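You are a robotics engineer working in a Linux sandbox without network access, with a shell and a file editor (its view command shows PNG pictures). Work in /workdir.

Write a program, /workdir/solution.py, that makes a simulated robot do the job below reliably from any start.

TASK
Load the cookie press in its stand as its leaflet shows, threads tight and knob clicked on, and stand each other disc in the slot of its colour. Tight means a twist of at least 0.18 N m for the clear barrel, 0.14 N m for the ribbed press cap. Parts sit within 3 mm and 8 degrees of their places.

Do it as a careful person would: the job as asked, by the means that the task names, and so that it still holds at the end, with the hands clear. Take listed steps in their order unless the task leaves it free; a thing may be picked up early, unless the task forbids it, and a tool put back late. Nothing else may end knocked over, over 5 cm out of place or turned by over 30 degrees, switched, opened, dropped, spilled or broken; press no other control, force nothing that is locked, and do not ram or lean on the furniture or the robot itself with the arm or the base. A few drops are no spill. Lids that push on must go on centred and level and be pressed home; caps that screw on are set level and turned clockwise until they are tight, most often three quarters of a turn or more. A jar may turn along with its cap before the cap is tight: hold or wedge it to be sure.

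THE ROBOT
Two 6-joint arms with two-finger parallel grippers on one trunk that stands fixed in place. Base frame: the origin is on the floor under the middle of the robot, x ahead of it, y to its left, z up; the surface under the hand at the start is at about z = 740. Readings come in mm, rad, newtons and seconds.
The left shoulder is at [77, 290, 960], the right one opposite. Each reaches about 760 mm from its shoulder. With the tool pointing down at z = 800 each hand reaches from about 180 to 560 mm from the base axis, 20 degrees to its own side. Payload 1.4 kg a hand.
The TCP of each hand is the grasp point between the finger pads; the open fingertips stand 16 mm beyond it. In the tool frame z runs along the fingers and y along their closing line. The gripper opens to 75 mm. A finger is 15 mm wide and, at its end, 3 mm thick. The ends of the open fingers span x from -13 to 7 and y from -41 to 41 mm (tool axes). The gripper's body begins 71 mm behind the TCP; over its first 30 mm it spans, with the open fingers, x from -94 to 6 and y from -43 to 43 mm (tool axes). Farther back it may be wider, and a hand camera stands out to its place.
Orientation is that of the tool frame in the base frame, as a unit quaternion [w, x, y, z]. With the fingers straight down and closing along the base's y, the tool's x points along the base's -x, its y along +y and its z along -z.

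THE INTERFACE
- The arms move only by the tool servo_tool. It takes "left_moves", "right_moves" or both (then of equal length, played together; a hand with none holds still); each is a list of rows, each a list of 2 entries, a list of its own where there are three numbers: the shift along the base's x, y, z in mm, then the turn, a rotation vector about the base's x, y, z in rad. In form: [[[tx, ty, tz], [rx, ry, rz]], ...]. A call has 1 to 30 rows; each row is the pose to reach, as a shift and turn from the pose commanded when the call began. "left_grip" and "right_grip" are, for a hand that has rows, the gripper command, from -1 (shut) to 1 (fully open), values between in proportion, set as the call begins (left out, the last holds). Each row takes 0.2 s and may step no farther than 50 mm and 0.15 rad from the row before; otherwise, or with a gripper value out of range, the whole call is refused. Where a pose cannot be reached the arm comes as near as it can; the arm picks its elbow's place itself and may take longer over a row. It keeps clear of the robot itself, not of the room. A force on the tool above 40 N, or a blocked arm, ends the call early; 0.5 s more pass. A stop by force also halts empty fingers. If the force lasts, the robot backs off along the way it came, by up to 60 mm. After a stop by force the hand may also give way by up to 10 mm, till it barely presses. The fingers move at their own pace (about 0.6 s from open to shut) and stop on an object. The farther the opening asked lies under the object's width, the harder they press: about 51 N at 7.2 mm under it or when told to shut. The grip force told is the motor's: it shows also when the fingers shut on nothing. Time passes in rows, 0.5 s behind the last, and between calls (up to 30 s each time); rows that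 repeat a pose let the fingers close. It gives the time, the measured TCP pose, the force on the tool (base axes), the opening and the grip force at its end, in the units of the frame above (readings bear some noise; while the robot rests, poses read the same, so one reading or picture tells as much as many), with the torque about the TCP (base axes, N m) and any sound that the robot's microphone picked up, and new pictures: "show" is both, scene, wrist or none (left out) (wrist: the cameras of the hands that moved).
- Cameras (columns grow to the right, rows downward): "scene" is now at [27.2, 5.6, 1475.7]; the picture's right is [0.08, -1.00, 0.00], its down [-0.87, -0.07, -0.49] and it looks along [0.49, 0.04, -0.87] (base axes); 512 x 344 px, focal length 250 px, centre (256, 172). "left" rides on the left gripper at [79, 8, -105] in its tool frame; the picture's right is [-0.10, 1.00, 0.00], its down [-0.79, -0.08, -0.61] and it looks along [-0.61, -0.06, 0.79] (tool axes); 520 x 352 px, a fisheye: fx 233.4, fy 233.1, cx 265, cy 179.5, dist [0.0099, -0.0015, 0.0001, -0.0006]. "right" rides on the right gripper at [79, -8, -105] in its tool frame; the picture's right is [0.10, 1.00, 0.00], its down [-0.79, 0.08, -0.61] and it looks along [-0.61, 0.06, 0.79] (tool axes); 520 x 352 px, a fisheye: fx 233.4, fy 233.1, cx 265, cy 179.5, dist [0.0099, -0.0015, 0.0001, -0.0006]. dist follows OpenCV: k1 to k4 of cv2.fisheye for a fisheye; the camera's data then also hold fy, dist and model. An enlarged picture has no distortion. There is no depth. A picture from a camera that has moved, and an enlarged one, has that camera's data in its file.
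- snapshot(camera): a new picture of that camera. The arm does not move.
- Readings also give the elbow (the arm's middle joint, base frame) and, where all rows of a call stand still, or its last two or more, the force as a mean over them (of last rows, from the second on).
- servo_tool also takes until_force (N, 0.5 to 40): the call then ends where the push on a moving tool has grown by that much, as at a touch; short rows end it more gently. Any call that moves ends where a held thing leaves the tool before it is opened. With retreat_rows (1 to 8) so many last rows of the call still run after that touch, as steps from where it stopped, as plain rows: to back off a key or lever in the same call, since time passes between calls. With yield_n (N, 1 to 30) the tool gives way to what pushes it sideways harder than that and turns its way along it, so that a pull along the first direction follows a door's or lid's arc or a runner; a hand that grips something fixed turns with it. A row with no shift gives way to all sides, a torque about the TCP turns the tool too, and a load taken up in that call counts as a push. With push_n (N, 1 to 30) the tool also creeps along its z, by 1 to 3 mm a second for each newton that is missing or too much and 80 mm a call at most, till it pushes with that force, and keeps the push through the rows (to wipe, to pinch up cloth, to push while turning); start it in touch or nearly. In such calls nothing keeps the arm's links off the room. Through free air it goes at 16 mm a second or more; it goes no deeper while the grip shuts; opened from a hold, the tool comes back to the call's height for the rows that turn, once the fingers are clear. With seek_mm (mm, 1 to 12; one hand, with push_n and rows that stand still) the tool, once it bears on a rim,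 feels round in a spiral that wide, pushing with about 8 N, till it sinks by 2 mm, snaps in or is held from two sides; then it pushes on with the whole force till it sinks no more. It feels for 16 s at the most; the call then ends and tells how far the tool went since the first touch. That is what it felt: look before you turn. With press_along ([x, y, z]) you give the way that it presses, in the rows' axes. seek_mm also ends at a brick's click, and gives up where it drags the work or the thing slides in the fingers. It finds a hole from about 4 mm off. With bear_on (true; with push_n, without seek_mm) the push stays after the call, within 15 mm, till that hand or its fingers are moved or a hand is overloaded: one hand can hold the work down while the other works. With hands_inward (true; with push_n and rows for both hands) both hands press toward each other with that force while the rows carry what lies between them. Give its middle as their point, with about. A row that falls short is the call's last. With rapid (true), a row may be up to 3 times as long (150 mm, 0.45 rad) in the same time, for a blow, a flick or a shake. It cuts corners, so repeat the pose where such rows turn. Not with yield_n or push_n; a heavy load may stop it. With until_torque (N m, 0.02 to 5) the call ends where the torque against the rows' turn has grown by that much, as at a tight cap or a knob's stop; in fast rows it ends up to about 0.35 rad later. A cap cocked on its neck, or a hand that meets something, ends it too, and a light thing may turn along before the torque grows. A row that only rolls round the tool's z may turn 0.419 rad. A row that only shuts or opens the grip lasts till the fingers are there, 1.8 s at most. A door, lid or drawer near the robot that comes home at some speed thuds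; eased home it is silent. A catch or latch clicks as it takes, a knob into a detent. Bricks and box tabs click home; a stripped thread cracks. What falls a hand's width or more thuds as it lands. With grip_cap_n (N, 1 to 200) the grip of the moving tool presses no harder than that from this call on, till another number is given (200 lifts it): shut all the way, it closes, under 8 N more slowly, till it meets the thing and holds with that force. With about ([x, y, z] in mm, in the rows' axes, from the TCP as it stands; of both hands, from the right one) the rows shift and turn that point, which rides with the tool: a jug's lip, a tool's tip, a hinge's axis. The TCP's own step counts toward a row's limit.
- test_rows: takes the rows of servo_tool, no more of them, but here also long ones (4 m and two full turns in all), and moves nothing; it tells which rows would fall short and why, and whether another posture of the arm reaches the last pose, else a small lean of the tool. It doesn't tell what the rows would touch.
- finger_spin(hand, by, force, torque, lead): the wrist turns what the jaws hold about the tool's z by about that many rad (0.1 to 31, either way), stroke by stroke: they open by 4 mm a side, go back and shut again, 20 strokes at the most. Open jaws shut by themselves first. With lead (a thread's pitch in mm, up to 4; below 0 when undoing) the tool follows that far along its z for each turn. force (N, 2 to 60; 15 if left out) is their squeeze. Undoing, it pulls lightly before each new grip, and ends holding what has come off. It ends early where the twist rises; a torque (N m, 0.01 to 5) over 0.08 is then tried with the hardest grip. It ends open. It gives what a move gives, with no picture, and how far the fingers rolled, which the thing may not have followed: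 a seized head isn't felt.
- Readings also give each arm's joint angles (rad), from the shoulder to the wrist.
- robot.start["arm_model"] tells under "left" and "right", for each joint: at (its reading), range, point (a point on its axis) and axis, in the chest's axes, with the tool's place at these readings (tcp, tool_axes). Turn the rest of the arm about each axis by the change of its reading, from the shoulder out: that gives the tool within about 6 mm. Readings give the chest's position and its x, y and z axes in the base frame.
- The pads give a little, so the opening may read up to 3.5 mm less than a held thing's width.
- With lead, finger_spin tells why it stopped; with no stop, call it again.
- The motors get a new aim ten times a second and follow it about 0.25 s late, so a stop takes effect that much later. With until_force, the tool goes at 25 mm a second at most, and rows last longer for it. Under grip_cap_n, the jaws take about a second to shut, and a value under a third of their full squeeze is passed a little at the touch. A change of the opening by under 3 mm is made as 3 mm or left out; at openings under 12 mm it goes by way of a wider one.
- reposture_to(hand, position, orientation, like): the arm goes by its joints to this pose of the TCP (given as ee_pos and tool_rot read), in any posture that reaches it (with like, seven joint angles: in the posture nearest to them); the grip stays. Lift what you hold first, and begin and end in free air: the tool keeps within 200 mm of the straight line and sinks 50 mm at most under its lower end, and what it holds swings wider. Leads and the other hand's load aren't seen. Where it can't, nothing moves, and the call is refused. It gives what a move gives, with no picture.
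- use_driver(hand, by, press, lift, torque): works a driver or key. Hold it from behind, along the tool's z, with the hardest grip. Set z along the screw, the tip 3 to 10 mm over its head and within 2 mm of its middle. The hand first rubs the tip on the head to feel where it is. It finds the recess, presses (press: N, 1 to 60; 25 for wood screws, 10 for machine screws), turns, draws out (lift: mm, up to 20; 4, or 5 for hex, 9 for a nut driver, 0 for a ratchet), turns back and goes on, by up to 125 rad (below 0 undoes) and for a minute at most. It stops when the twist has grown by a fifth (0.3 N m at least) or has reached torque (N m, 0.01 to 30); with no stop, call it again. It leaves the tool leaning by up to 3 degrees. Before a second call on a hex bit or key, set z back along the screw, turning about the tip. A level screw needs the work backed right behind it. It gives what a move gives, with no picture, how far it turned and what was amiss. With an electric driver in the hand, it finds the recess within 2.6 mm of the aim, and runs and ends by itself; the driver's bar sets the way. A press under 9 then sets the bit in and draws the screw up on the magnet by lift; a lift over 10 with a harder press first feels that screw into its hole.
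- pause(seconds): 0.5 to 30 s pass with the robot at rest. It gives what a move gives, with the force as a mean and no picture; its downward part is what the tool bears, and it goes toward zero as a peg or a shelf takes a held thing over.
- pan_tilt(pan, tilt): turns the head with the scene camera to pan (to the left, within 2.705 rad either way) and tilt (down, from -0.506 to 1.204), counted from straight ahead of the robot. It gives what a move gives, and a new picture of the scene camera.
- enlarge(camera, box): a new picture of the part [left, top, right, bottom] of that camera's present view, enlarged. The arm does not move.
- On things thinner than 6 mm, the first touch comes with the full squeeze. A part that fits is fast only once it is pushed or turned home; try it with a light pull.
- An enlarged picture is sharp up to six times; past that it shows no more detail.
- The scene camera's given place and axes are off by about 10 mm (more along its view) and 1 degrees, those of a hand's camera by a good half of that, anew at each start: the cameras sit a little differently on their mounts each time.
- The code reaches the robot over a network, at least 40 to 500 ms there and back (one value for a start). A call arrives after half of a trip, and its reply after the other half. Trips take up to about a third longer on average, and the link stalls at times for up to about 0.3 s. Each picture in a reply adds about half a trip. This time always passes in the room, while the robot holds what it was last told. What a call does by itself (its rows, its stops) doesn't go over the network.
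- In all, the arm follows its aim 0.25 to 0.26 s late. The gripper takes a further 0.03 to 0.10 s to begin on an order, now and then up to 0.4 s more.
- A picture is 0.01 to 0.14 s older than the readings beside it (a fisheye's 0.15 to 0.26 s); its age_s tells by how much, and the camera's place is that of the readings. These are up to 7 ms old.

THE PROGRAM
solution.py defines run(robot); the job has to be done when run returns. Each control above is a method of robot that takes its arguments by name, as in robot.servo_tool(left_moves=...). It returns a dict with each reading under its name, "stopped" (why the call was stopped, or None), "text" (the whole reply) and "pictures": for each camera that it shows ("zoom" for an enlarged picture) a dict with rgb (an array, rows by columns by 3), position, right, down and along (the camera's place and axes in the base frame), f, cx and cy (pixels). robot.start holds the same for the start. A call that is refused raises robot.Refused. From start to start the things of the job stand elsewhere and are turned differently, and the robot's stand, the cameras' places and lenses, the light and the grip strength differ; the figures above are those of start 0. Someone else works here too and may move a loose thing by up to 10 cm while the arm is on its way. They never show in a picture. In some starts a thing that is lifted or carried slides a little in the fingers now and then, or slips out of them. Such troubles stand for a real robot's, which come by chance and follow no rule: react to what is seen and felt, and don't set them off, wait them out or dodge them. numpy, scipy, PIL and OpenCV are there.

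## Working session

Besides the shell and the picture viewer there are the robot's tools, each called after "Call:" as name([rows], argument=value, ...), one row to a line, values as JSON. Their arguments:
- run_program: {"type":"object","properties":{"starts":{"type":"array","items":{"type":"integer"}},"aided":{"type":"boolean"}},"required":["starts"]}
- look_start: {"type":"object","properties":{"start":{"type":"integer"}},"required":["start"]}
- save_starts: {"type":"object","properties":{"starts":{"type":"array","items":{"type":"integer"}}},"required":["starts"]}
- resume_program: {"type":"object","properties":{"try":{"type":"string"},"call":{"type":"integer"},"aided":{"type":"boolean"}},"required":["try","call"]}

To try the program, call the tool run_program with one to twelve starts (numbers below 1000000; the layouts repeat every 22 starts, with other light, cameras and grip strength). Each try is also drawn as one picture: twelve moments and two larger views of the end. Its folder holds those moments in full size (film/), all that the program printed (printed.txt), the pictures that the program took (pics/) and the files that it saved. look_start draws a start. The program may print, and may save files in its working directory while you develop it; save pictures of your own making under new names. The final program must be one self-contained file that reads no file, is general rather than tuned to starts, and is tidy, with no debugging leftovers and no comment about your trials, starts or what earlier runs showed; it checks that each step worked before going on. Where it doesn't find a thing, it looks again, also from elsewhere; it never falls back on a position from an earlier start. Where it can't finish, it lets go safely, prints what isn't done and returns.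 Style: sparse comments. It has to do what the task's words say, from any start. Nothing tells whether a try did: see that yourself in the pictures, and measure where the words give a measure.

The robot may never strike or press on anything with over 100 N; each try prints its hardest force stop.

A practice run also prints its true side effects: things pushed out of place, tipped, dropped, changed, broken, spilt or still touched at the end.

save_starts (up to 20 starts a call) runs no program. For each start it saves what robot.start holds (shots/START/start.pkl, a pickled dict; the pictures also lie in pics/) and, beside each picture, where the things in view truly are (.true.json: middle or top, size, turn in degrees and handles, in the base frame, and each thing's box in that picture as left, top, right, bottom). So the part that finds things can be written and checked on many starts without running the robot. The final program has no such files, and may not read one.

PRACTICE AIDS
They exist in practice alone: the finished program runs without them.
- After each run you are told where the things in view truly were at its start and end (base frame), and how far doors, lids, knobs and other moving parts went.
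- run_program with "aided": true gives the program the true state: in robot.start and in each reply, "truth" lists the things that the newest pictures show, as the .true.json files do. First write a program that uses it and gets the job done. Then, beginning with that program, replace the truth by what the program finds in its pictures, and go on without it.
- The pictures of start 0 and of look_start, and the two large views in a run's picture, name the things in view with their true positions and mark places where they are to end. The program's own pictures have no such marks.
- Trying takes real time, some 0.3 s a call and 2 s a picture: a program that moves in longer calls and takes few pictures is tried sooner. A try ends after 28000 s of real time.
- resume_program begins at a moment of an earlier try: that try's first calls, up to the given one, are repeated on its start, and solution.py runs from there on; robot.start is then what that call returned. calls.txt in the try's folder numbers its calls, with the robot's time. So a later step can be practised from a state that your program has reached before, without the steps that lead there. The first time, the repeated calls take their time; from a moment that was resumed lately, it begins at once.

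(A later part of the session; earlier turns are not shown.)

```bash
cd /workdir && cat src/arm.py src/kin.py src/cam.py
```

```text
from shape import *

TABLE = 740.0
LOW = np.array([-2.3, -1.45, -1.5, -3.05, -1.48, -2.03])
HIGH = np.array([2.3, 2.0, 1.42, -0.06, 1.48, 2.03])
SAG = np.array([0.0, 0.0003, 0.002, 0.009, 0.009, 0.0])
STIFFNESS = np.array([80.0, 80, 80, 40, 10, 10])
DRAG = np.array([0, 1.5, 0, 0, 0, 0]) / 1000
PRESLIDE = np.array([6.0, 4, 4, 5, 4, 6]) / 1000
PLAY = np.array([1.5, 3.0, 3.0, 6.0, 4.0, 4.0]) / 1000
PLAY_SPAN = np.array([0.05, 0.35, 0.35, 0.3, 0.15, 0.1])
JOLT = np.array([1.5, 1.5, 1.5, 3.5, 3.5, 4.0]) / 1000
BACKLASH = 0.0023


class Trouble(Exception):
    """A step didn't come out as it should."""


def gravity(side, q):
    T, points, axes = fk(side, q)
    masses = [(1.0, (points[1] + points[2]) / 2, 2), (0.9, (points[2] + points[3]) / 2, 3), (0.4, points[3], 4),
              (0.35, points[4], 5), (0.75, points[4] + 70 * T[:3, 2], 6)]
    lever = np.array([sum(m * (c - points[j]) for m, c, k in masses if j < k) for j in range(6)])
    return 9.81e-3 * (np.cross(UP, lever) * axes).sum(1)


def jacobian(side, q):
    T, points, axes = fk(side, q)
    return np.vstack([np.cross(axes, T[:3, 3] - points).T, axes.T])


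def blend(A, B, t):
    return nudge(A, t * between(A, B))


class Belief:
    """Kalman filter over the errors of both arms and of the head camera, and over the stand's place."""
    ARM = {'left': 0, 'right': 18}
    HEAD, STAND = slice(36, 42), slice(42, 48)

    def __init__(self):
        arm = np.r_[np.radians([1.2, 0.8, 1.2, 2.5, 2.5, 2.5]), PLAY, 1, 1, 1, np.radians([0.4] * 3)]
        self.x = np.zeros(48)
        self.P = np.diag(np.r_[arm, arm, 10, 10, 14, np.radians([1.2] * 3), np.zeros(6)]**2)
        self.stand0 = None

    def stand(self, x=None):
        return nudge(self.stand0, (self.x if x is None else x)[self.STAND])

    def reset_stand(self, T):
        self.stand0 = T
        self.x[self.STAND] = 0
        self.P[self.STAND] = self.P[:, self.STAND] = 0
        self.P[self.STAND, self.STAND] = spread(30, 0.5, 0.05, 10)

    def loosen_stand(self, mm, degrees):
        self.P[self.STAND, self.STAND] += spread(mm, 0, 0, degrees)

    def travelled(self, side, dq):
        """Play in the joints is forgotten as they move."""
        i = self.ARM[side] + np.arange(6, 12)
        keep = np.exp(-np.abs(dq) / PLAY_SPAN)
        self.x[i] *= keep
        self.P[i] *= keep[:, None]
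        self.P[:, i] *= keep
        self.P[i, i] += (1 - keep**2) * PLAY**2

    def touched(self, side):
        """A contact may push the joints through their play."""
        i = self.ARM[side] + np.arange(6, 12)
        self.P[i, i] += JOLT**2

    def sight(self, camera, place, own):
        """Prepares a sighting of a part at place(x), unsure by own. Gives its covariance and the update."""
        x0 = np.r_[self.x, np.zeros(6)]
        P = np.zeros((54, 54))
        P[:48, :48], P[48:, 48:] = self.P, own
        now = camera(x0)

        def linear(x):
            def seen(y):
                return now @ inv(camera(y)) @ nudge(place(y), y[48:])
            T = seen(x)
            return T, np.array([between(T, seen(x + d)) for d in 1e-4 * np.eye(54)]).T * 1e4

        H0 = linear(x0)[1]
        ray = np.r_[(place(x0) - now)[:3, 3], 0, 0, 0]
        floor = spread(0.1, 0.1, 0.08, 0.05) + np.outer(ray, ray) * (1.5e-5 * np.linalg.norm(ray))**2
        S0 = H0 @ P @ H0.T + floor

        def update(fix):
            x = x0
            for _ in range(3):
                T, H = linear(x)
                S = H @ P @ H.T + floor
                K = P @ H.T @ np.linalg.inv(S)
                x = x0 + K @ (between(T, fix.T) + H @ (x - x0))
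            gained = np.linalg.inv(fix.cov) - np.linalg.inv(S0)
            after = P - K @ (S - np.linalg.inv(np.linalg.inv(S) + gained)) @ K.T
            self.x, self.P = x[:48], (after + after.T)[:48, :48] / 2
            return nudge(place(x), x[48:])
        return S0, update


class Arm:
    """One arm, moved and read in true coordinates."""

    def __init__(self, robot, side, belief):
        self.robot, self.side, self.belief = robot, side, belief
        self.sign = 1 if side == 'left' else -1
        self.q = self.command = None
        self.trail = [0.0]
        self.take(robot.start)
        self.lens = View(robot.start['pictures'][side])
        self.mount = inv(self.read) @ self.lens.T
        self.lag = np.array([1, -1])[:, None] * np.array([7, 4, 10, 9, 7, 6]) / 1000
        self.way = np.zeros(6)
        self.load = self.palette = None
        self.parked = False

    def take(self, reply):
        w, *xyz = reply[self.side + '_tool_rot']
        self.read = pose(reply[self.side + '_ee_pos'], Rotation.from_quat([*xyz, w]).as_matrix())
        a = np.delete(reply[self.side + '_joint angles'], 2) - np.pi / 2 * np.array([0, 0, 1, 1, 1, 0])
        q = a * [-self.sign, 1, 1, 1, self.sign, self.sign]
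        J = jacobian(self.side, q)[:3]
        q = q + J.T @ np.linalg.solve(J @ J.T + 200**2 * np.eye(3), self.read[:3, 3] - fk(self.side, q)[0][:3, 3])
        if self.q is not None:
            motor, q[0] = q[0], self.q[0]
            for back in self.trail:
                q[0] = np.clip(q[0], motor + back - BACKLASH, motor + back + BACKLASH)
            self.trail = [0.0]
            self.belief.travelled(self.side, q - self.q)
        self.q, self.width, self.reply = q, reply[self.side + '_width'], reply
        self.bend = SAG * gravity(self.side, q)
        return reply

    def errors(self, x=None):
        e = (self.belief.x if x is None else x)[Belief.ARM[self.side]:][:18]
        return e[:6] + e[6:12], pose(e[12:15], rot(e[15:]))

    def tool(self, x=None):
        offset, end = self.errors(x)
        return fk(self.side, self.q + self.bend + offset)[0] @ end

    def camera(self, x=None):
        return self.tool(x) @ self.mount

    def tool_at(self, q, rough=False):
        offset, end = self.errors()
        return fk(self.side, q + (self.bend if rough else SAG * gravity(self.side, q)) + offset)[0] @ end

    def joints(self, T, rough=False):
        """Joint readings that put the tool truly at T, and the reach left over in mm."""
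        offset, end = self.errors()
        q, spare = ik(self.side, T @ inv(end))
        return q - offset - (self.bend if rough else SAG * gravity(self.side, q - offset)), spare

    def to_read(self, direction):
        return fk(self.side, self.q)[0][:3, :3] @ self.tool()[:3, :3].T @ direction

    def sync(self):
        """Makes the commanded pose known again."""
        T = fk(self.side, self.q)[0]
        x, y, z, w = Rotation.from_matrix(T[:3, :3]).as_quat()
        like = np.insert(self.q * [-self.sign, 1, 1, 1, self.sign, self.sign]
                         + np.pi / 2 * np.array([0, 0, 1, 1, 1, 0]), 2, 0)
        try:
            self.take(self.robot.reposture_to(hand=self.side, position=T[:3, 3].tolist(),
                                              orientation=[float(a) for a in (w, x, y, z)], like=like.tolist()))
        except self.robot.Refused:
            pass
        self.command = T

    def aim(self):
        if self.command is None:
            self.sync()
        return self.command

    def send(self, poses, grip=None, **options):
        chain = [self.aim()]
        for T in poses:
            step = between(chain[-1], T)
            n = int(max(np.linalg.norm(step[:3]) / 48, np.linalg.norm(step[3:]) / 0.145)) + 1
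            chain += [blend(chain[-1], T, k / n) for k in range(1, n + 1)]
        if grip is not None:
            options[self.side + '_grip'] = float(np.clip(grip / 37.5 - 1, -1, 1))
        for i in range(1, len(chain), 30):
            rows = [between(chain[i - 1], T).reshape(2, 3).tolist() for T in chain[i:i + 30]]
            reply = self.take(self.robot.servo_tool(**{self.side + '_moves': rows}, **options))
            if reply['stopped'] or 'out of reach' in reply['text']:
                self.command = None
                return reply
        self.command = chain[-1]
        return reply

    def band(self, q):
        """How far each joint's command must lead it, up or down, before it slides."""
        return self.lag + np.array([[1], [-1]]) * DRAG * np.abs(gravity(self.side, q))

    def follow(self, path, hold=0, free=True, press=0.0, insist=False, **options):
        """Runs through joint readings, one a row, leading each joint by the lag that its friction causes."""
        lead, last, origin, poses = ik(self.side, self.aim())[0] - self.q, self.q, self.q, []
        if np.abs(lead).max() > 0.15:
            lead = np.zeros(6)
        for q, force in zip(path, np.broadcast_to(press, len(path))):
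            high, low = self.band(q)
            change = (q - last) * (high - low) / PRESLIDE
            if insist:
                high, low = np.maximum(high, lead), np.minimum(low, lead)
            lead = np.clip(lead + change, low, high)
            self.way = np.clip(self.way + (q - last) / 0.006, -1, 1)
            push = jacobian(self.side, q)[2] * -1e-3 * force / STIFFNESS
            poses.append(fk(self.side, np.clip(q + lead + push, LOW - 0.02, HIGH + 0.02))[0])
            last = q
        self.trail = [q[0] - last[0] for q in path[-30:]]
        reply = self.send(poses + poses[-1:] * hold, **options)
        if free and hold and not np.any(press) and self.command is not None:
            for j in np.flatnonzero((np.abs(self.q - origin) > 0.008) & (np.abs(self.way) > 0.99)):
                self.lag[int(self.way[j] < 0), j] += 0.35 * np.clip(last[j] - self.q[j], -0.01, 0.01)
            self.lag[0] = np.maximum(self.lag[0], self.lag[1] + 0.002)
        return reply

    def relax(self):
        """Takes the strain off the joints, so that they don't creep on."""
        return self.send([fk(self.side, self.q + self.lag.mean(0))[0]])

    def straight(self, goals, step=12.0, turn=0.06):
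        """Joint readings along straight lines through true poses."""
        path, last = [], self.tool()
        for T in goals:
            d = between(last, T)
            n = int(max(np.linalg.norm(d[:3]) / step, np.linalg.norm(d[3:]) / turn)) + 1
            path += [self.joints(blend(last, T, k / n))[0] for k in range(1, n + 1)]
            last = T
        return path

    def go(self, *goals, step=12.0, turn=0.06, **options):
        self.aim()
        return self.follow(self.straight(goals, step, turn), **options)

    def swing(self, stops, pace=1.0, **options):
        """Through joint readings by the joints, easing in and out."""
        self.aim()
        fine = [self.q]
        for q in stops:
            fine += list(np.linspace(fine[-1], q, 21)[1:])
        poses = [fk(self.side, q)[0] for q in fine]
        steps = np.array([between(a, b) for a, b in zip(poses, poses[1:])])
        cost = np.r_[0, np.cumsum(np.maximum(np.linalg.norm(steps[:, :3], axis=1) / 40,
                                             np.linalg.norm(steps[:, 3:], axis=1) / 0.13) + 1e-6)] / pace
        n = int(cost[-1]) + 2
        ease = np.minimum(np.minimum(np.arange(n) + 1, n - np.arange(n)) / 2, 1)
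        at = np.cumsum(ease) / ease.sum() * cost[-1]
        return self.follow(np.array([np.interp(at, cost, a) for a in np.array(fine).T]).T, **options)

    def dipped(self, point, z):
        """The joint readings at which the shoulder alone has brought a point of the tool to height z."""
        q = self.q.copy()
        for _ in range(3):
            p = apply(self.tool_at(q), point)
            _, places, axes = fk(self.side, q)
            q[1] += (z - p[2]) / np.cross(axes[1], p - places[1])[2]
        return q

    def trim(self, point, goal, within, tries, dipping=False):
        """Brings a point of the tool over the goal, or onto the arc that dips to it, by the joints that stick least."""
        for left in range(tries, -1, -1):
            q = self.dipped(point, goal[2]) if dipping else self.q
            p = apply(self.tool_at(q), point)
            d = (goal - p)[:2]
            if np.linalg.norm(d) <= within or not left:
                return np.linalg.norm(d)
            _, places, axes = fk(self.side, q)
            dq = np.zeros(6)
            dq[[0, 3]] = np.linalg.lstsq(np.cross(axes, p - places)[[0, 3], :2].T, d, rcond=0.1)[0]
            self.follow([self.q + dq], hold=1, free=False, insist=True)

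    def dip(self, point, z):
        """Lowers by the shoulder alone, whose arc stays true however it sticks and slips."""
        q = self.dipped(point, z)
        rows = int(abs(q[1] - self.q[1]) / 0.007) + 2
        return self.follow(np.linspace(self.q, q, rows)[1:], hold=2, free=False, insist=True)

    def grip(self, width, rows=1, **options):
        return self.send([self.aim()] * rows, grip=width, **options)

    def view(self, picture):
        return View(picture, self.camera())

    def wide(self):
        return self.view(self.robot.snapshot(camera=self.side)['pictures'][self.side])

    def close_up(self, points, least=90):
        """An enlarged picture that holds these points of the base frame."""
        self.lens.T = self.camera()
        uv = self.lens.px(np.atleast_2d(points))
        half = np.clip(np.ptp(uv, axis=0).max() / 2 + 10, least / 2, 140)
        middle = np.clip((uv.min(0) + uv.max(0)) / 2, half, [self.lens.w - half, self.lens.h - half])
        box = np.r_[middle - half, middle + half].round().tolist()
        return self.view(self.robot.enlarge(camera=self.side, box=box)['pictures']['zoom'])

    def blocks(self):
        return placed(self.tool(), finger_blocks(self.width))

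    def find_fingers(self):
        """Finds the fingers in the hand's own picture, which tells where its camera truly sits."""
        shape, tool = finger_shape(self.width), self.tool()
        view = self.close_up(apply(tool, [[0, -55, -25], [0, 55, -25], [0, 0, 35]]))
        starts = [s for depth in (-12, -6, 0, 6, 12)
                  for s in slide(shape, view, pose(depth * view.T[:3, 2]) @ tool, 16, keep=1)]
        fixes = [refine(shape, [view], T, spread(6, 6, 0.6, 0.6), reaches=(3, 2, 1, 0.6, 0.4, 0.4), guess=tool)
                 for _, T in sorted(starts, key=lambda s: -s[0])[:3]]
        best = max(fixes, key=lambda f: f.count)
        if best.support > 0.7:
            self.mount = inv(best.T) @ view.T
        return best.support > 0.7


def search(shape, view, T, prior, blocks=(), radius=None, others=(), plain=False, rough=False):
    """Fits a part that may be some way off its expected pose T, or off one of the others."""
    radius = radius or float(np.clip(3 * np.sqrt(np.linalg.eigvalsh(prior[:3, :3])[-1]), 7, 60))
    ray = view.rays([view.w / 2, view.h / 2])
    deep = np.sqrt(ray @ prior[:3, :3] @ ray)
    starts = sorted((s for S in (T, *others) for k in ((0, -1.3, 1.3) if deep > 1.5 else (0,))
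                     for s in slide(shape, view, pose(k * deep * ray) @ S, radius, blocks, 2, plain)), key=lambda s: -s[0])
    reaches = [r for r in (6, 4, 2.5) if r < radius / 3] + ([3, 2.5] if rough else [1.8, 1.8, 1.2, 0.8, 0.5, 0.5])
    fixes = [refine(shape, [view], S, prior, blocks, reaches, T, plain)
             for score, S in starts[:4] if score > 0.7 * starts[0][0]]
    return max(fixes, key=lambda f: f.count, default=Fix(T, prior, 0.0, 0, 9.0))


def swivelled(T, about, degrees):
    return [pose(about, rz(np.radians(a))) @ pose(-about) @ T for a in degrees]
import numpy as np
from scipy.spatial.transform import Rotation

UP = np.array([0.0, 0.0, 1.0])
DOWN = np.diag([-1.0, 1.0, -1.0])


def rot(v):
    return Rotation.from_rotvec(v).as_matrix()


def rotvec(R):
    return Rotation.from_matrix(R).as_rotvec()


def pose(p=(0, 0, 0), R=None):
    T = np.eye(4)
    T[:3, 3] = p
    if R is not None:
        T[:3, :3] = R
    return T


def inv(T):
    return pose(-T[:3, :3].T @ T[:3, 3], T[:3, :3].T)


def apply(T, P):
    return np.asarray(P, float) @ T[:3, :3].T + T[:3, 3]


def rx(a):
    c, s = np.cos(a), np.sin(a)
    return np.array([[1, 0, 0], [0, c, -s], [0, s, c]])


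def ry(a):
    c, s = np.cos(a), np.sin(a)
    return np.array([[c, 0, s], [0, 1, 0], [-s, 0, c]])


def rz(a):
    c, s = np.cos(a), np.sin(a)
    return np.array([[c, -s, 0], [s, c, 0], [0, 0, 1]])


def hand(yaw, tilt):
    return rz(np.radians(yaw)) @ ry(-np.radians(tilt)) @ DOWN


UPPER, FORE, WRIST = 264.0, np.hypot(245, 60), 74.0
BEND = np.arctan2(60, 245)
TCP = np.array([44.0, 0.0, 166.3])
SH = {'left': np.array([60., 300, 960]), 'right': np.array([60., -300, 960])}


def fk(side, q):
    """q: swing, shoulder, elbow, pitch, yaw, roll; all zero with upper arm upright, forearm level, tool down."""
    R = rz(q[0])
    p = SH[side] + R @ [20, 0, 0]
    pts, axes = [SH[side], p], [UP, R[:, 1]]
    for a, link in zip(q[1:4], ([0, 0, UPPER], [245, 0, 60], [0, 0, -WRIST])):
        R = R @ ry(a)
        p = p + R @ link
        pts.append(p)
        axes.append(R[:, 1])
    axes[4] = R[:, 0]
    R = R @ rx(q[4])
    pts.append(p)
    axes.append(R[:, 2])
    R = R @ rz(q[5]) @ DOWN
    return pose(p + R @ TCP, R), np.array(pts), np.array(axes)


def ik(side, T):
    R = T[:3, :3]
    w = T[:3, 3] - R @ TCP - SH[side]
    q0 = np.arctan2(w[1], w[0])
    M = rz(-q0) @ R @ DOWN
    q4 = -np.arcsin(np.clip(M[1, 2], -1, 1))
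    pitch = np.arctan2(M[0, 2], M[2, 2])
    q5 = np.arctan2(M[1, 0], M[1, 1])
    r = np.hypot(w[0], w[1]) - 20 + WRIST * np.sin(pitch)
    h = w[2] + WRIST * np.cos(pitch)
    d = np.hypot(r, h)
    inner = np.arccos(np.clip((UPPER**2 + FORE**2 - d * d) / (2 * UPPER * FORE), -1, 1))
    q1 = np.arctan2(r, h) - np.arccos(np.clip((UPPER**2 + d * d - FORE**2) / (2 * UPPER * d), -1, 1))
    q2 = np.pi / 2 + BEND - inner
    return np.array([q0, q1, q2, pitch - q1 - q2, q4, q5]), UPPER + FORE - d
from kin import *
import cv2


class View:
    """A picture with its lens; T is the camera's pose in whatever frame the caller works in."""

    def __init__(self, pic, T=None):
        self.rgb = np.asarray(pic['rgb'])
        self.f, self.fy = pic['f'], pic.get('fy', pic['f'])
        self.c = np.array([pic['cx'], pic['cy']]) - 0.5
        self.k = pic['dist'] if pic.get('model') == 'fisheye' else None
        u, _, vt = np.linalg.svd(np.array([pic['right'], pic['down'], pic['along']]).T)
        self.T = pose(pic['position'], u @ vt) if T is None else T
        self.h, self.w = self.rgb.shape[:2]

    def lens(self, P):
        x, y, z = P[..., 0], P[..., 1], P[..., 2]
        if self.k is None:
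            s = 1 / np.maximum(z, 1.0)
        else:
            r = np.hypot(x, y) + 1e-9
            t = np.arctan2(r, z)
            s = t * (1 + np.polyval([*self.k[::-1], 0], t * t)) / r
        return np.stack([self.f * s * x, self.fy * s * y], -1) + self.c

    def px(self, P):
        return self.lens(apply(inv(self.T), P))

    def rays(self, uv):
        m = (np.asarray(uv, float) - self.c) / [self.f, self.fy]
        if self.k is None:
            d = np.concatenate([m, np.ones_like(m[..., :1])], -1)
        else:
            r = np.linalg.norm(m, axis=-1, keepdims=True) + 1e-9
            t = r
            for _ in range(4):
                t = r / (1 + np.polyval([*self.k[::-1], 0], t * t))
            d = np.concatenate([m / r * np.sin(t), np.cos(t)], -1)
        return d / np.linalg.norm(d, axis=-1, keepdims=True) @ self.T[:3, :3].T

    def hit(self, uv, z):
        d = self.rays(uv)
        return self.T[:3, 3] + d * ((z - self.T[2, 3]) / d[..., 2:])
```

```bash
cd /workdir && cat src/survey.py
```

```text
from world import *
from scipy.optimize import linear_sum_assignment

# ranges of: warmth (0 grey, 1 as the table), pinkness, and brightness against the table
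TONES = {
    'table': ((0.72, 1.45), (-0.16, 0.2), (-0.7, 0.35)),
    'slate': ((-0.7, 0.25), (-0.25, 0.3), (-2.5, -0.05)),
    'black': ((-0.7, 0.6), (-0.3, 0.4), (-3.5, -0.25)),
    'white': ((-0.5, 0.35), (-0.2, 0.2), (0.22, 1.2)),
    'paper': ((-0.5, 0.25), (-0.14, 0.18), (0.05, 1.2)),
    'milky': ((-0.5, 0.5), (-0.2, 0.2), (-0.15, 0.4)),
    'dough': ((0.45, 1.45), (-0.7, -0.27), (-0.3, 0.9)),
    'red': ((0.7, 4), (0.85, 5), (-2.5, 0.1)),
    'green': ((-2, 0.5), (-5, -0.9), (-1, 0.9)),
    'pink': ((-0.6, 0.7), (0.4, 1.8), (-0.5, 0.7)),
    'blue': ((-6, -0.9), (-1.2, 0.8), (-1, 0.8)),
    'yellow': ((1.2, 4), (-2.2, -0.45), (-0.5, 0.9)),
    'orange': ((1.45, 4), (-0.3, 0.85), (-0.6, 0.6)),
}


def chroma(rgb):
    l = np.log(rgb + 8.0)
    return np.stack([l[..., 0] - l[..., 1], l[..., 2] - l[..., 1], l[..., 1]], -1)


def inside(view, uv):
    return (uv > 1).all(-1) & (uv < [view.w - 2, view.h - 2]).all(-1)


class Palette:
    """Tells colours apart against those of the table and of white things, as one camera shows them."""

    def __init__(self, view, other=None):
        uv = view.px(lattice((250, -350, TABLE), (900, 350, TABLE), 6))
        seen = chroma(sample(smooth(view, 0.8), uv[inside(view, uv)]))
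        self.table = np.median(seen[seen[:, 0] - seen[:, 1] > 0.4], 0)
        pale = seen[(seen[:, 2] > self.table[2] + 0.2) & (seen[:, 1] > self.table[1] + 0.15)]
        self.grey = np.median(pale, 0) if len(pale) > 20 else self.table + [-0.22, 0.27, 0.43]
        if other is not None:
            self.grey = self.table + other.grey - other.table

    def tones(self, rgb):
        c = chroma(rgb) - [*self.grey[:2], self.table[2]]
        a, b = (self.table - self.grey)[:2] / np.sum((self.table - self.grey)[:2]**2)
        return c @ np.array([[a, -b, 0], [b, a, 0], [0, 0, 1]])

    def share(self, tones, name):
        low, high = np.array(TONES[name]).T
        return np.clip(np.minimum(tones - low, high - tones) / (0.2, 0.1, 0.16) + 0.5, 0, 1).prod(-1).astype(np.float32)


def cylinder(r, z0, z1):
    return np.vstack([spokes(20) * r + z * UP for z in (z0, z1)])


def paint(view, T, pieces, corner=(0, 0), size=None):
    """The pixels that convex pieces at T cover."""
    mask = np.zeros(size or (view.h, view.w), np.uint8)
    for piece in pieces:
        uv = ((view.px(apply(T, piece)) - corner) * 8).clip(-3e4, 3e4).astype(np.int32)
        cv2.fillConvexPoly(mask, cv2.convexHull(uv), 255, cv2.LINE_AA, 3)
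    return mask.astype(np.float32) / 255


def grown(mask, pixels):
    return cv2.dilate(mask, cv2.getStructuringElement(cv2.MORPH_ELLIPSE, (2 * int(pixels) + 1,) * 2))


class Sheet:
    """One picture of the table, and what has been explained in it."""

    def __init__(self, view, palette):
        self.view, self.palette = view, palette
        self.tones = palette.tones(smooth(view, 0.6))
        self.wood = palette.share(self.tones, 'table')
        self.taken = np.zeros_like(self.wood)

    def scale(self, p):
        return self.view.f / np.linalg.norm(p - self.view.T[:3, 3])

    def claim(self, T, pieces, margin=2):
        self.taken = np.maximum(self.taken, grown(paint(self.view, T, pieces), margin * self.scale(T[:3, 3])))

    def spot(self, tone, pieces, rests, allowed, around=None):
        """Places where pieces in one of their resting poses cover a patch of the tone, with a score for each."""
        view, found = self.view, []
        share = self.palette.share(self.tones, tone) * (1 - self.taken)
        ground = (self.wood if around is None else 1 - share) * (1 - self.taken) + 0.6 * self.taken - share
        points = np.vstack(pieces)
        middle = (points.min(0) + points.max(0)) / 2
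        size = np.ptp(points, axis=0).max()
        gap = np.ones((1 + 2 * int(size * self.scale([450, 0, TABLE]) / 45),) * 2)
        patches = cv2.morphologyEx((share > 0.5).astype(np.uint8), cv2.MORPH_CLOSE, gap)
        _, _, stats, centres = cv2.connectedComponentsWithStats(patches)
        for box, uv in zip(stats[1:], centres[1:]):
            k = self.scale(view.hit(uv, TABLE))
            if box[4] < 0.02 * (size * k)**2 or not allowed(view.hit(uv, TABLE), max(box[2:4]) / k / 2):
                continue
            for rest in rests:
                anchor = apply(rest, middle)
                T, reach = pose(view.hit(uv, anchor[2]) - anchor) @ rest, max(box[2:4]) // 2 + 3
                for _ in range(3):
                    at = view.px(apply(T, middle))
                    half = int(min(np.abs(view.px(apply(T, points)) - at).max() + 9 * k + 2, 400))
                    corner = at.round() - half
                    body = paint(view, T, pieces, corner, (2 * half + 1,) * 2)
                    band = grown(body, max(6 * k, 2)) - grown(body, 1)
                    crop = [cv2.getRectSubPix(cv2.copyMakeBorder(m, 1, 1, 1, 1, cv2.BORDER_CONSTANT, value=0),
                                              (2 * (half + reach) + 1,) * 2, tuple(at.round() + 1)) for m in (share + 0.5 * self.taken, ground)]
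                    score = sum(w * cv2.matchTemplate(c, m / (m.sum() + 1e-6), cv2.TM_CCORR)
                                for w, c, m in zip((0.65, 0.35), crop, (body, band)))
                    _, best, _, step = cv2.minMaxLoc(score)
                    T = pose(view.hit(at + step - reach, anchor[2]) - anchor) @ rest
                    if best < 0.25 or np.abs(np.array(step) - reach).max() < 3:
                        break
                    reach = reach // 3 + 2
                if allowed(apply(T, middle), 0):
                    found.append((best, T, self))
        return found


def turned(rest, step, span=360):
    return [pose(TABLE * UP, rz(np.radians(a))) @ rest for a in range(0, span, step)]


def lying(r, lean=0.0):
    return pose(r * UP, ry(np.pi / 2 + lean))


LEAFLET = np.array([[0, -210, 0], [0, 210, 0], [152, 210, 260], [152, -210, 260]], float)
HOLDER = box((-72, 72), (-32, 32), (0, 18))
STAND = box((-140, 140), (-48, 48), (0, DECK))
RING_WALL = [np.vstack([hexagon(flats, z)[[i - 1, i]] for flats in (56.5, 42) for z in (0, 21)]) for i in range(6)]

# for each part: its tone, the pieces that show it, and the ways it can rest on the table
LOOKS = {
    'press cap': ('red', [cylinder(29, 0, 16)], turned(pose(), 360)),
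    'nozzle ring': ('red', RING_WALL, turned(pose(), 15, 60)),
    'tree disc': ('green', [cylinder(24, 0, 3)], turned(pose(18 * UP), 360)),
    'palm knob': ('black', [cylinder(19, 14, 25), cylinder(11.6, 0, 14)], turned(pose(), 360)),
    'dough log': ('dough', [cylinder(19, 0, 50)], turned(pose(), 360)),
    'clear barrel': ('milky', [cylinder(24, 0, 95)], turned(lying(24), 12, 180) + turned(pose(), 360)),
    'piston': ('white', [cylinder(20, 0, 6.6)], turned(pose(), 360)),
}


def leaflet_shape():
    s = Shape()
    a, b, c, d = LEAFLET
    s.fixed = [line(a, b, [-1, 0, -1], COOL, 40), line(c, d, [1, 0, 1], BRIGHT, 10, 0.2)]
    for foot, top, k in ((a, d, -1), (b, c, 1)):
        knee = 0.7 * foot + 0.3 * top
        s.fixed += [line(foot, knee, [0, k, 0], COOL, 12), line(knee, top, [0, k, 0], BRIGHT, 8, 0.3)]
    return s


def holder_shape():
    s = Shape()
    box_sides(s, rectangle(72, 32), 0, 18, BLUE, 14, weight=0.7)
    s.solids = [prism(rectangle(71, 31), 0.4, 17.6)]
    s.fixed = [outline(rectangle(2.6, 23, (x, 0)) + 18 * UP, DARK, 5, 0.5)[np.r_[2, 5:10, 12, 15:20]] for x in POCKETS]
    return s


def best_of(found, shape, prior, keep=4, reaches=(6, 4, 2.5, 2, 1.5)):
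    """Fits the likeliest places to the edges in the picture; gives score, pose and sheet of the best."""
    results = []
    for score, T, sheet in sorted(found, key=lambda f: -f[0])[:keep]:
        if score > 0.35:
            fix = refine(shape, [sheet.view], T, prior, reaches=reaches)
            results.append((score + 0.4 * fix.support, fix.T if fix.support > 0.3 else T, sheet))
    return max(results, key=lambda r: r[0], default=(0.0, None, None))


HUES = {'star disc': -25, 'heart disc': 70, 'fish disc': 180, 'shell disc': 12}


def hue_of(palette, view, points, weaker=65):
    """The strongest colour among these points, as warmth and pinkness."""
    uv = view.px(points)
    ok = inside(view, uv)
    if ok.sum() < 0.5 * len(uv):
        return np.zeros(2)
    tones = palette.tones(sample(smooth(view, 0.6), uv[ok]))[:, :2]
    strength = np.linalg.norm(tones, axis=1)
    return tones[strength >= np.percentile(strength, weaker)].mean(0)


def pair_up(names, hues):
    """Which of the hues belongs to each of the named discs."""
    wanted = np.array([spokes(1, np.radians(HUES[n]))[0, :2] for n in names])
    hues = np.array(hues)
    rows, columns = linear_sum_assignment(-wanted @ (hues / np.maximum(np.linalg.norm(hues, axis=1, keepdims=True), 0.5)).T)
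    return {names[r]: c for r, c in zip(rows, columns)}


def rim_hue(palette, view, T):
    """The colour of the near rim of a disc that stands at T, low enough to have its stand behind it."""
    eye = apply(inv(T), view.T[:3, 3]) * [1, 1, 0]
    rim = spokes(90) * 23
    rim = rim[(np.abs(rim @ T[2, :3] + 3) < 6) & (rim @ np.cross(T[2, :3], UP) * (eye @ np.cross(T[2, :3], UP)) > 0)]
    return hue_of(palette, view, apply(T, np.vstack([rim + z * UP for z in np.arange(-2.5, 6, 0.5)])), 85)


def tone_share(palette, view, points, blocks, tone):
    """How many of those of the points that are in sight show the tone."""
    uv = view.px(points[~hidden(points, view.T[:3, 3], blocks)])
    uv = uv[inside(view, uv)]
    return palette.share(palette.tones(sample(smooth(view, 0.8), uv)), tone).mean() if len(uv) > 3 else np.nan


def suits(name, hue):
    return hue @ spokes(1, np.radians(HUES[name]))[0, :2] > max(0.75 * np.linalg.norm(hue), 0.5)


def in_area(p, margin):
    return 150 - margin < p[0] < 850 + margin and -560 - margin < p[1] < 560 + margin


class Survey:
    """Reads the head camera's pictures into the world."""

    def __init__(self, robot, world):
        self.robot, self.world, self.belief = robot, world, world.belief
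        self.stand_shape, self.holder_shape = stand_shape(), holder_shape()
        self.pictures = self.palette = self.rest = None

    def shoot(self):
        wide = self.robot.pan_tilt(pan=0.0, tilt=1.03)['pictures']['scene']
        view = View(wide)
        self.pictures = [wide]
        for sides in ((-60, 480), (-480, 60)):
            uv = view.px(box((180, 780), sides, (TABLE, TABLE + 30)))
            low, high = np.maximum(uv.min(0), 0), np.minimum(uv.max(0), [view.w, view.h])
            self.pictures.append(self.robot.enlarge(camera='scene', box=np.r_[low, high].round().tolist())['pictures']['zoom'])

    def camera(self, x=None):
        return nudge(View(self.pictures[0]).T, (self.belief.x if x is None else x)[Belief.HEAD])

    def read(self, *held):
        views = [View(p, self.camera()) for p in self.pictures]
        self.palette = self.palette or Palette(views[0])
        self.sheets = [Sheet(v, self.palette) for v in views]
        self.find_leaflet()
        self.find_table()
        self.find_stand()
        self.find_holder(held)
        for part in map(self.world.parts.get, LOOKS):
            if part not in held:
                self.find_part(part)
        self.find_clutter()

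    def claim(self, T, pieces, margin=2):
        for sheet in self.sheets:
            sheet.claim(T, pieces, margin)

    def spots(self, tone, pieces, rests):
        return [f for sheet in self.sheets[1:] for f in sheet.spot(tone, pieces, rests, self.on_table)]

    def on_table(self, p, margin):
        return in_area(p, margin) and cv2.pointPolygonTest(self.world.table, tuple(p[:2]), True) > -margin - 5

    def find_leaflet(self):
        rests = [pose(TABLE * UP, rz(a)) for a in np.arange(-0.3, 0.31, 0.1)]
        found = self.sheets[0].spot('paper', [LEAFLET], rests, lambda p, m: 400 < p[0] < 1500 and abs(p[1]) < 700, 1)
        score, T, _ = best_of(found, leaflet_shape(), spread(25, 2, 1.5, 8), reaches=(60, 40, 25, 14, 9, 6))
        if score > 0.6:
            board = np.array([(-6 + 152 * a, y, 262 * a) for a in np.linspace(0, 1, 22) for y in np.linspace(-215, 215, 30)])
            self.world.fixtures['leaflet'] = apply(T, board)
            self.claim(T, [LEAFLET], 5)

    def find_table(self):
        sheet = self.sheets[0]
        wood = (sheet.wood > 0.5) & (sheet.tones[..., 2] > -0.28)
        wood = cv2.morphologyEx(wood.astype(np.uint8), cv2.MORPH_OPEN, np.ones((3, 3)))
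        _, labels = cv2.connectedComponents(wood)
        uv = sheet.view.px(lattice((280, -300, TABLE), (600, 300, TABLE), 20)).astype(int)
        top = np.bincount(labels[uv[:, 1], uv[:, 0]], minlength=2)[1:].argmax() + 1
        P = sheet.view.hit(np.argwhere(labels == top)[:, ::-1], TABLE)
        self.world.table = cv2.convexHull(P[(P[:, 0] < 1100) & (np.abs(P[:, 1]) < 900), :2].astype(np.float32))

    def find_stand(self):
        wide = self.sheets[0]
        found = sorted(wide.spot('slate', [STAND], turned(pose(), 10, 180), self.on_table), key=lambda f: -f[0])[:2]
        views = [s.view for s in self.sheets[1:]]
        placed_parts = [s for p in self.world.parts.values() if p.seat is not None for s in placed(p.T, [p.planes])]
        unsure = spread(15, 20, 1, 6) if self.belief.stand0 is None else spread(8, 2, 0.3, 6)
        fixes = [refine(self.stand_shape, views, T @ pose(R=rz(a)), unsure, placed_parts, (9, 9, 6, 4, 2.5, 2, 1.5))
                 for score, T, _ in found if score > 0.45 for a in (0, np.pi)]
        best = max(fixes, key=lambda f: f.count, default=None)
        if best is None or best.support < 0.3:
            raise Trouble('the stand is not in sight')
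        if self.belief.stand0 is None or np.linalg.norm(between(self.belief.stand(), best.T) * [1, 1, 0, 0, 0, 150]) > 9:
            self.belief.reset_stand(level(best.T))
            prior, update = self.belief.sight(self.camera, self.belief.stand, np.zeros((6, 6)))
            update(refine(self.stand_shape, views, best.T, prior, placed_parts, (2.5, 2, 1.5), self.belief.stand()))
            for sheet in self.sheets:
                sheet.view.T = self.camera()
        stand = self.belief.stand()
        self.world.settle()
        for part in self.world.lodgers.values():
            self.claim(part.T, [part.body], 3)
        self.claim(stand, [STAND, cylinder(38, 0, 30) + SOCKET * [1, 1, 0]], 3)
        if not self.world.slots:
            hues = [max((hue_of(self.palette, v, apply(stand, spokes(16) * 8 + [x, -36, DECK])) for v in views),
                        key=np.linalg.norm) for x in SLOTS]
            self.world.slots = pair_up(list(HUES), hues)

    def find_holder(self, held):
        world = self.world
        score, T, sheet = best_of(self.spots('white', [HOLDER], turned(pose(), 10, 180)), self.holder_shape, spread(5, 1, 0.3, 6))
        if score > 0.65 and world.holder is None:
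            world.holder = level(T)
        elif score > 0.65:
            T = level(T if T[:3, 0] @ world.holder[:3, 0] > 0 else T @ pose(R=rz(np.pi)))
            x, y, _, _, _, turn = np.abs(between(pose(), inv(world.holder) @ T))
            if x > 45 or y > 12 or turn > 0.12:
                world.holder = T
        if world.holder is None:
            return
        self.claim(world.holder, [HOLDER, box((-57, 57), (-22, 22), (18, 53))])
        face = np.vstack([spokes(24) * r + 1.5 * UP for r in (15, 20, 23)])
        self.fill_pockets(lambda T: max((hue_of(self.palette, s.view, apply(T, face[face[:, 0] < -4]))
                                         for s in self.sheets[1:]), key=np.linalg.norm), held)

    def fill_pockets(self, hue_at, held=()):
        """Looks for the discs that are not accounted for in the holder's other pockets."""
        world = self.world
        lost = [name for name, p in world.parts.items()
                if name in HUES and p.seat is None and p not in (*held, *world.pockets.values())]
        free = [k for k in range(4) if k not in world.pockets]
        hues = [hue_at(world.holder @ pocket(k)) for k in free]
        for name, i in pair_up(lost, hues).items() if lost else ():
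            if suits(name, 1.25 * hues[i]):
                world.pockets[free[i]] = world.parts[name]
        world.settle()

    def find_part(self, part):
        tone, pieces, rests = LOOKS[part.name]
        if part.seat is None:
            score, T, _ = best_of(self.spots(tone, pieces, rests), part.shape, spread(5, 1, 0.3, 6))
            T, part.score = (T if score > 0.6 else None), score
            same = part.T is not None and T is not None and np.linalg.norm(part.centre() - part.centre(T)) < 15
            part.ends_known &= same and abs(T[:3, 2] @ part.T[:3, 2]) > 0.9
            part.T = T @ part.flip if part.ends_known and T[:3, 2] @ part.T[:3, 2] < 0 else T
        if part.T is not None:
            self.claim(part.T, pieces + [cylinder(7, 0, part.height)], 3)

    def find_clutter(self):
        """Whatever else stands on the table, as high as its outline in the picture allows."""
        low = []
        disc = self.world.parts['tree disc']
        if disc.T is not None and abs(disc.T[2, 3] - TABLE - 18) < 3 and not disc.home:
            self.rest = level(disc.T)
        if self.rest is not None:
            self.claim(self.rest, [cylinder(30, 0, 18)], 4)
            low.append(apply(self.rest, np.vstack([shell(30, 0, 3), shell(12, 3, 15)])))
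        coaster = [cylinder(34, 0, 4)]
        for score, T, _ in self.spots('white', coaster, turned(pose(), 360)):
            if score > 0.65:
                self.claim(T, coaster, 4)
                low.append(apply(T, shell(34, 0, 4)))
        sheet = self.sheets[0]
        other = cv2.blur(((sheet.wood < 0.3) & (sheet.taken < 0.3)).astype(np.float32), (2, 2))
        ground = lattice((210, -600, TABLE), (900, 700, TABLE), 9)
        ground = ground[[cv2.pointPolygonTest(self.world.table, tuple(p[:2]), True) > 14 for p in ground]]
        columns = ground[:, None] + np.arange(1, 150, 9)[:, None] * UP
        filled = np.cumprod(sample(other, sheet.view.px(columns))[..., 0] > 0.6, axis=1).astype(bool)
        self.world.fixtures['clutter'] = np.vstack([columns[filled]] + low)


def thread_scores(view, T):
    """How well the barrel's end at the origin of T shows a thread that starts 1.5 or 3 mm in, for each angle of that start."""
    eye = apply(inv(T), view.T[:3, 3])
    a, z = np.arctan2(eye[1], eye[0]) + np.radians(np.arange(-50, 51, 2)), np.arange(-6, 18, 0.1)[:, None]
    wall = np.stack(np.broadcast_arrays(24 * np.cos(a), 24 * np.sin(a), z), -1)
    strip = sample(smooth(view, 1.0, True), view.px(apply(T, wall)))
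    step = np.median(np.linalg.norm(strip[6:106] - strip[:100], axis=2), axis=1)
    rim = np.argmax(step > 0.5 * step.max())
    rim += step[rim:rim + 6].argmax() + 3
    blue = strip[..., 2]
    lines = np.tanh((blue - np.maximum(np.roll(blue, 13, 0), np.roll(blue, -13, 0))) / 12)
    helix = rim + ((a / (2 * np.pi) - np.arange(60)[:, None] / 60) % 1 * 30).round().astype(int)
    return [np.max([(lines[helix + k, np.arange(len(a))] + lines[helix + k + 30, np.arange(len(a))]).mean(1)
                    for k in (gap - 3, gap, gap + 3)], axis=0) for gap in (15, 30)]


def uprightness(part, foot_view, top_view):
    """Above zero if the barrel's ends are as its pose has them: the thread starts farther from the rim at the top."""
    right = wrong = 0
    for T in swivelled(part.T, part.centre(), range(-4, 5)):
        foot = thread_scores(foot_view, T)
        top = np.roll(np.flip(thread_scores(top_view, T @ part.flip), 1), 1, 1)
        right, wrong = max(right, (foot[0] + top[1]).max()), max(wrong, (foot[1] + top[0]).max())
    return right - wrong
```

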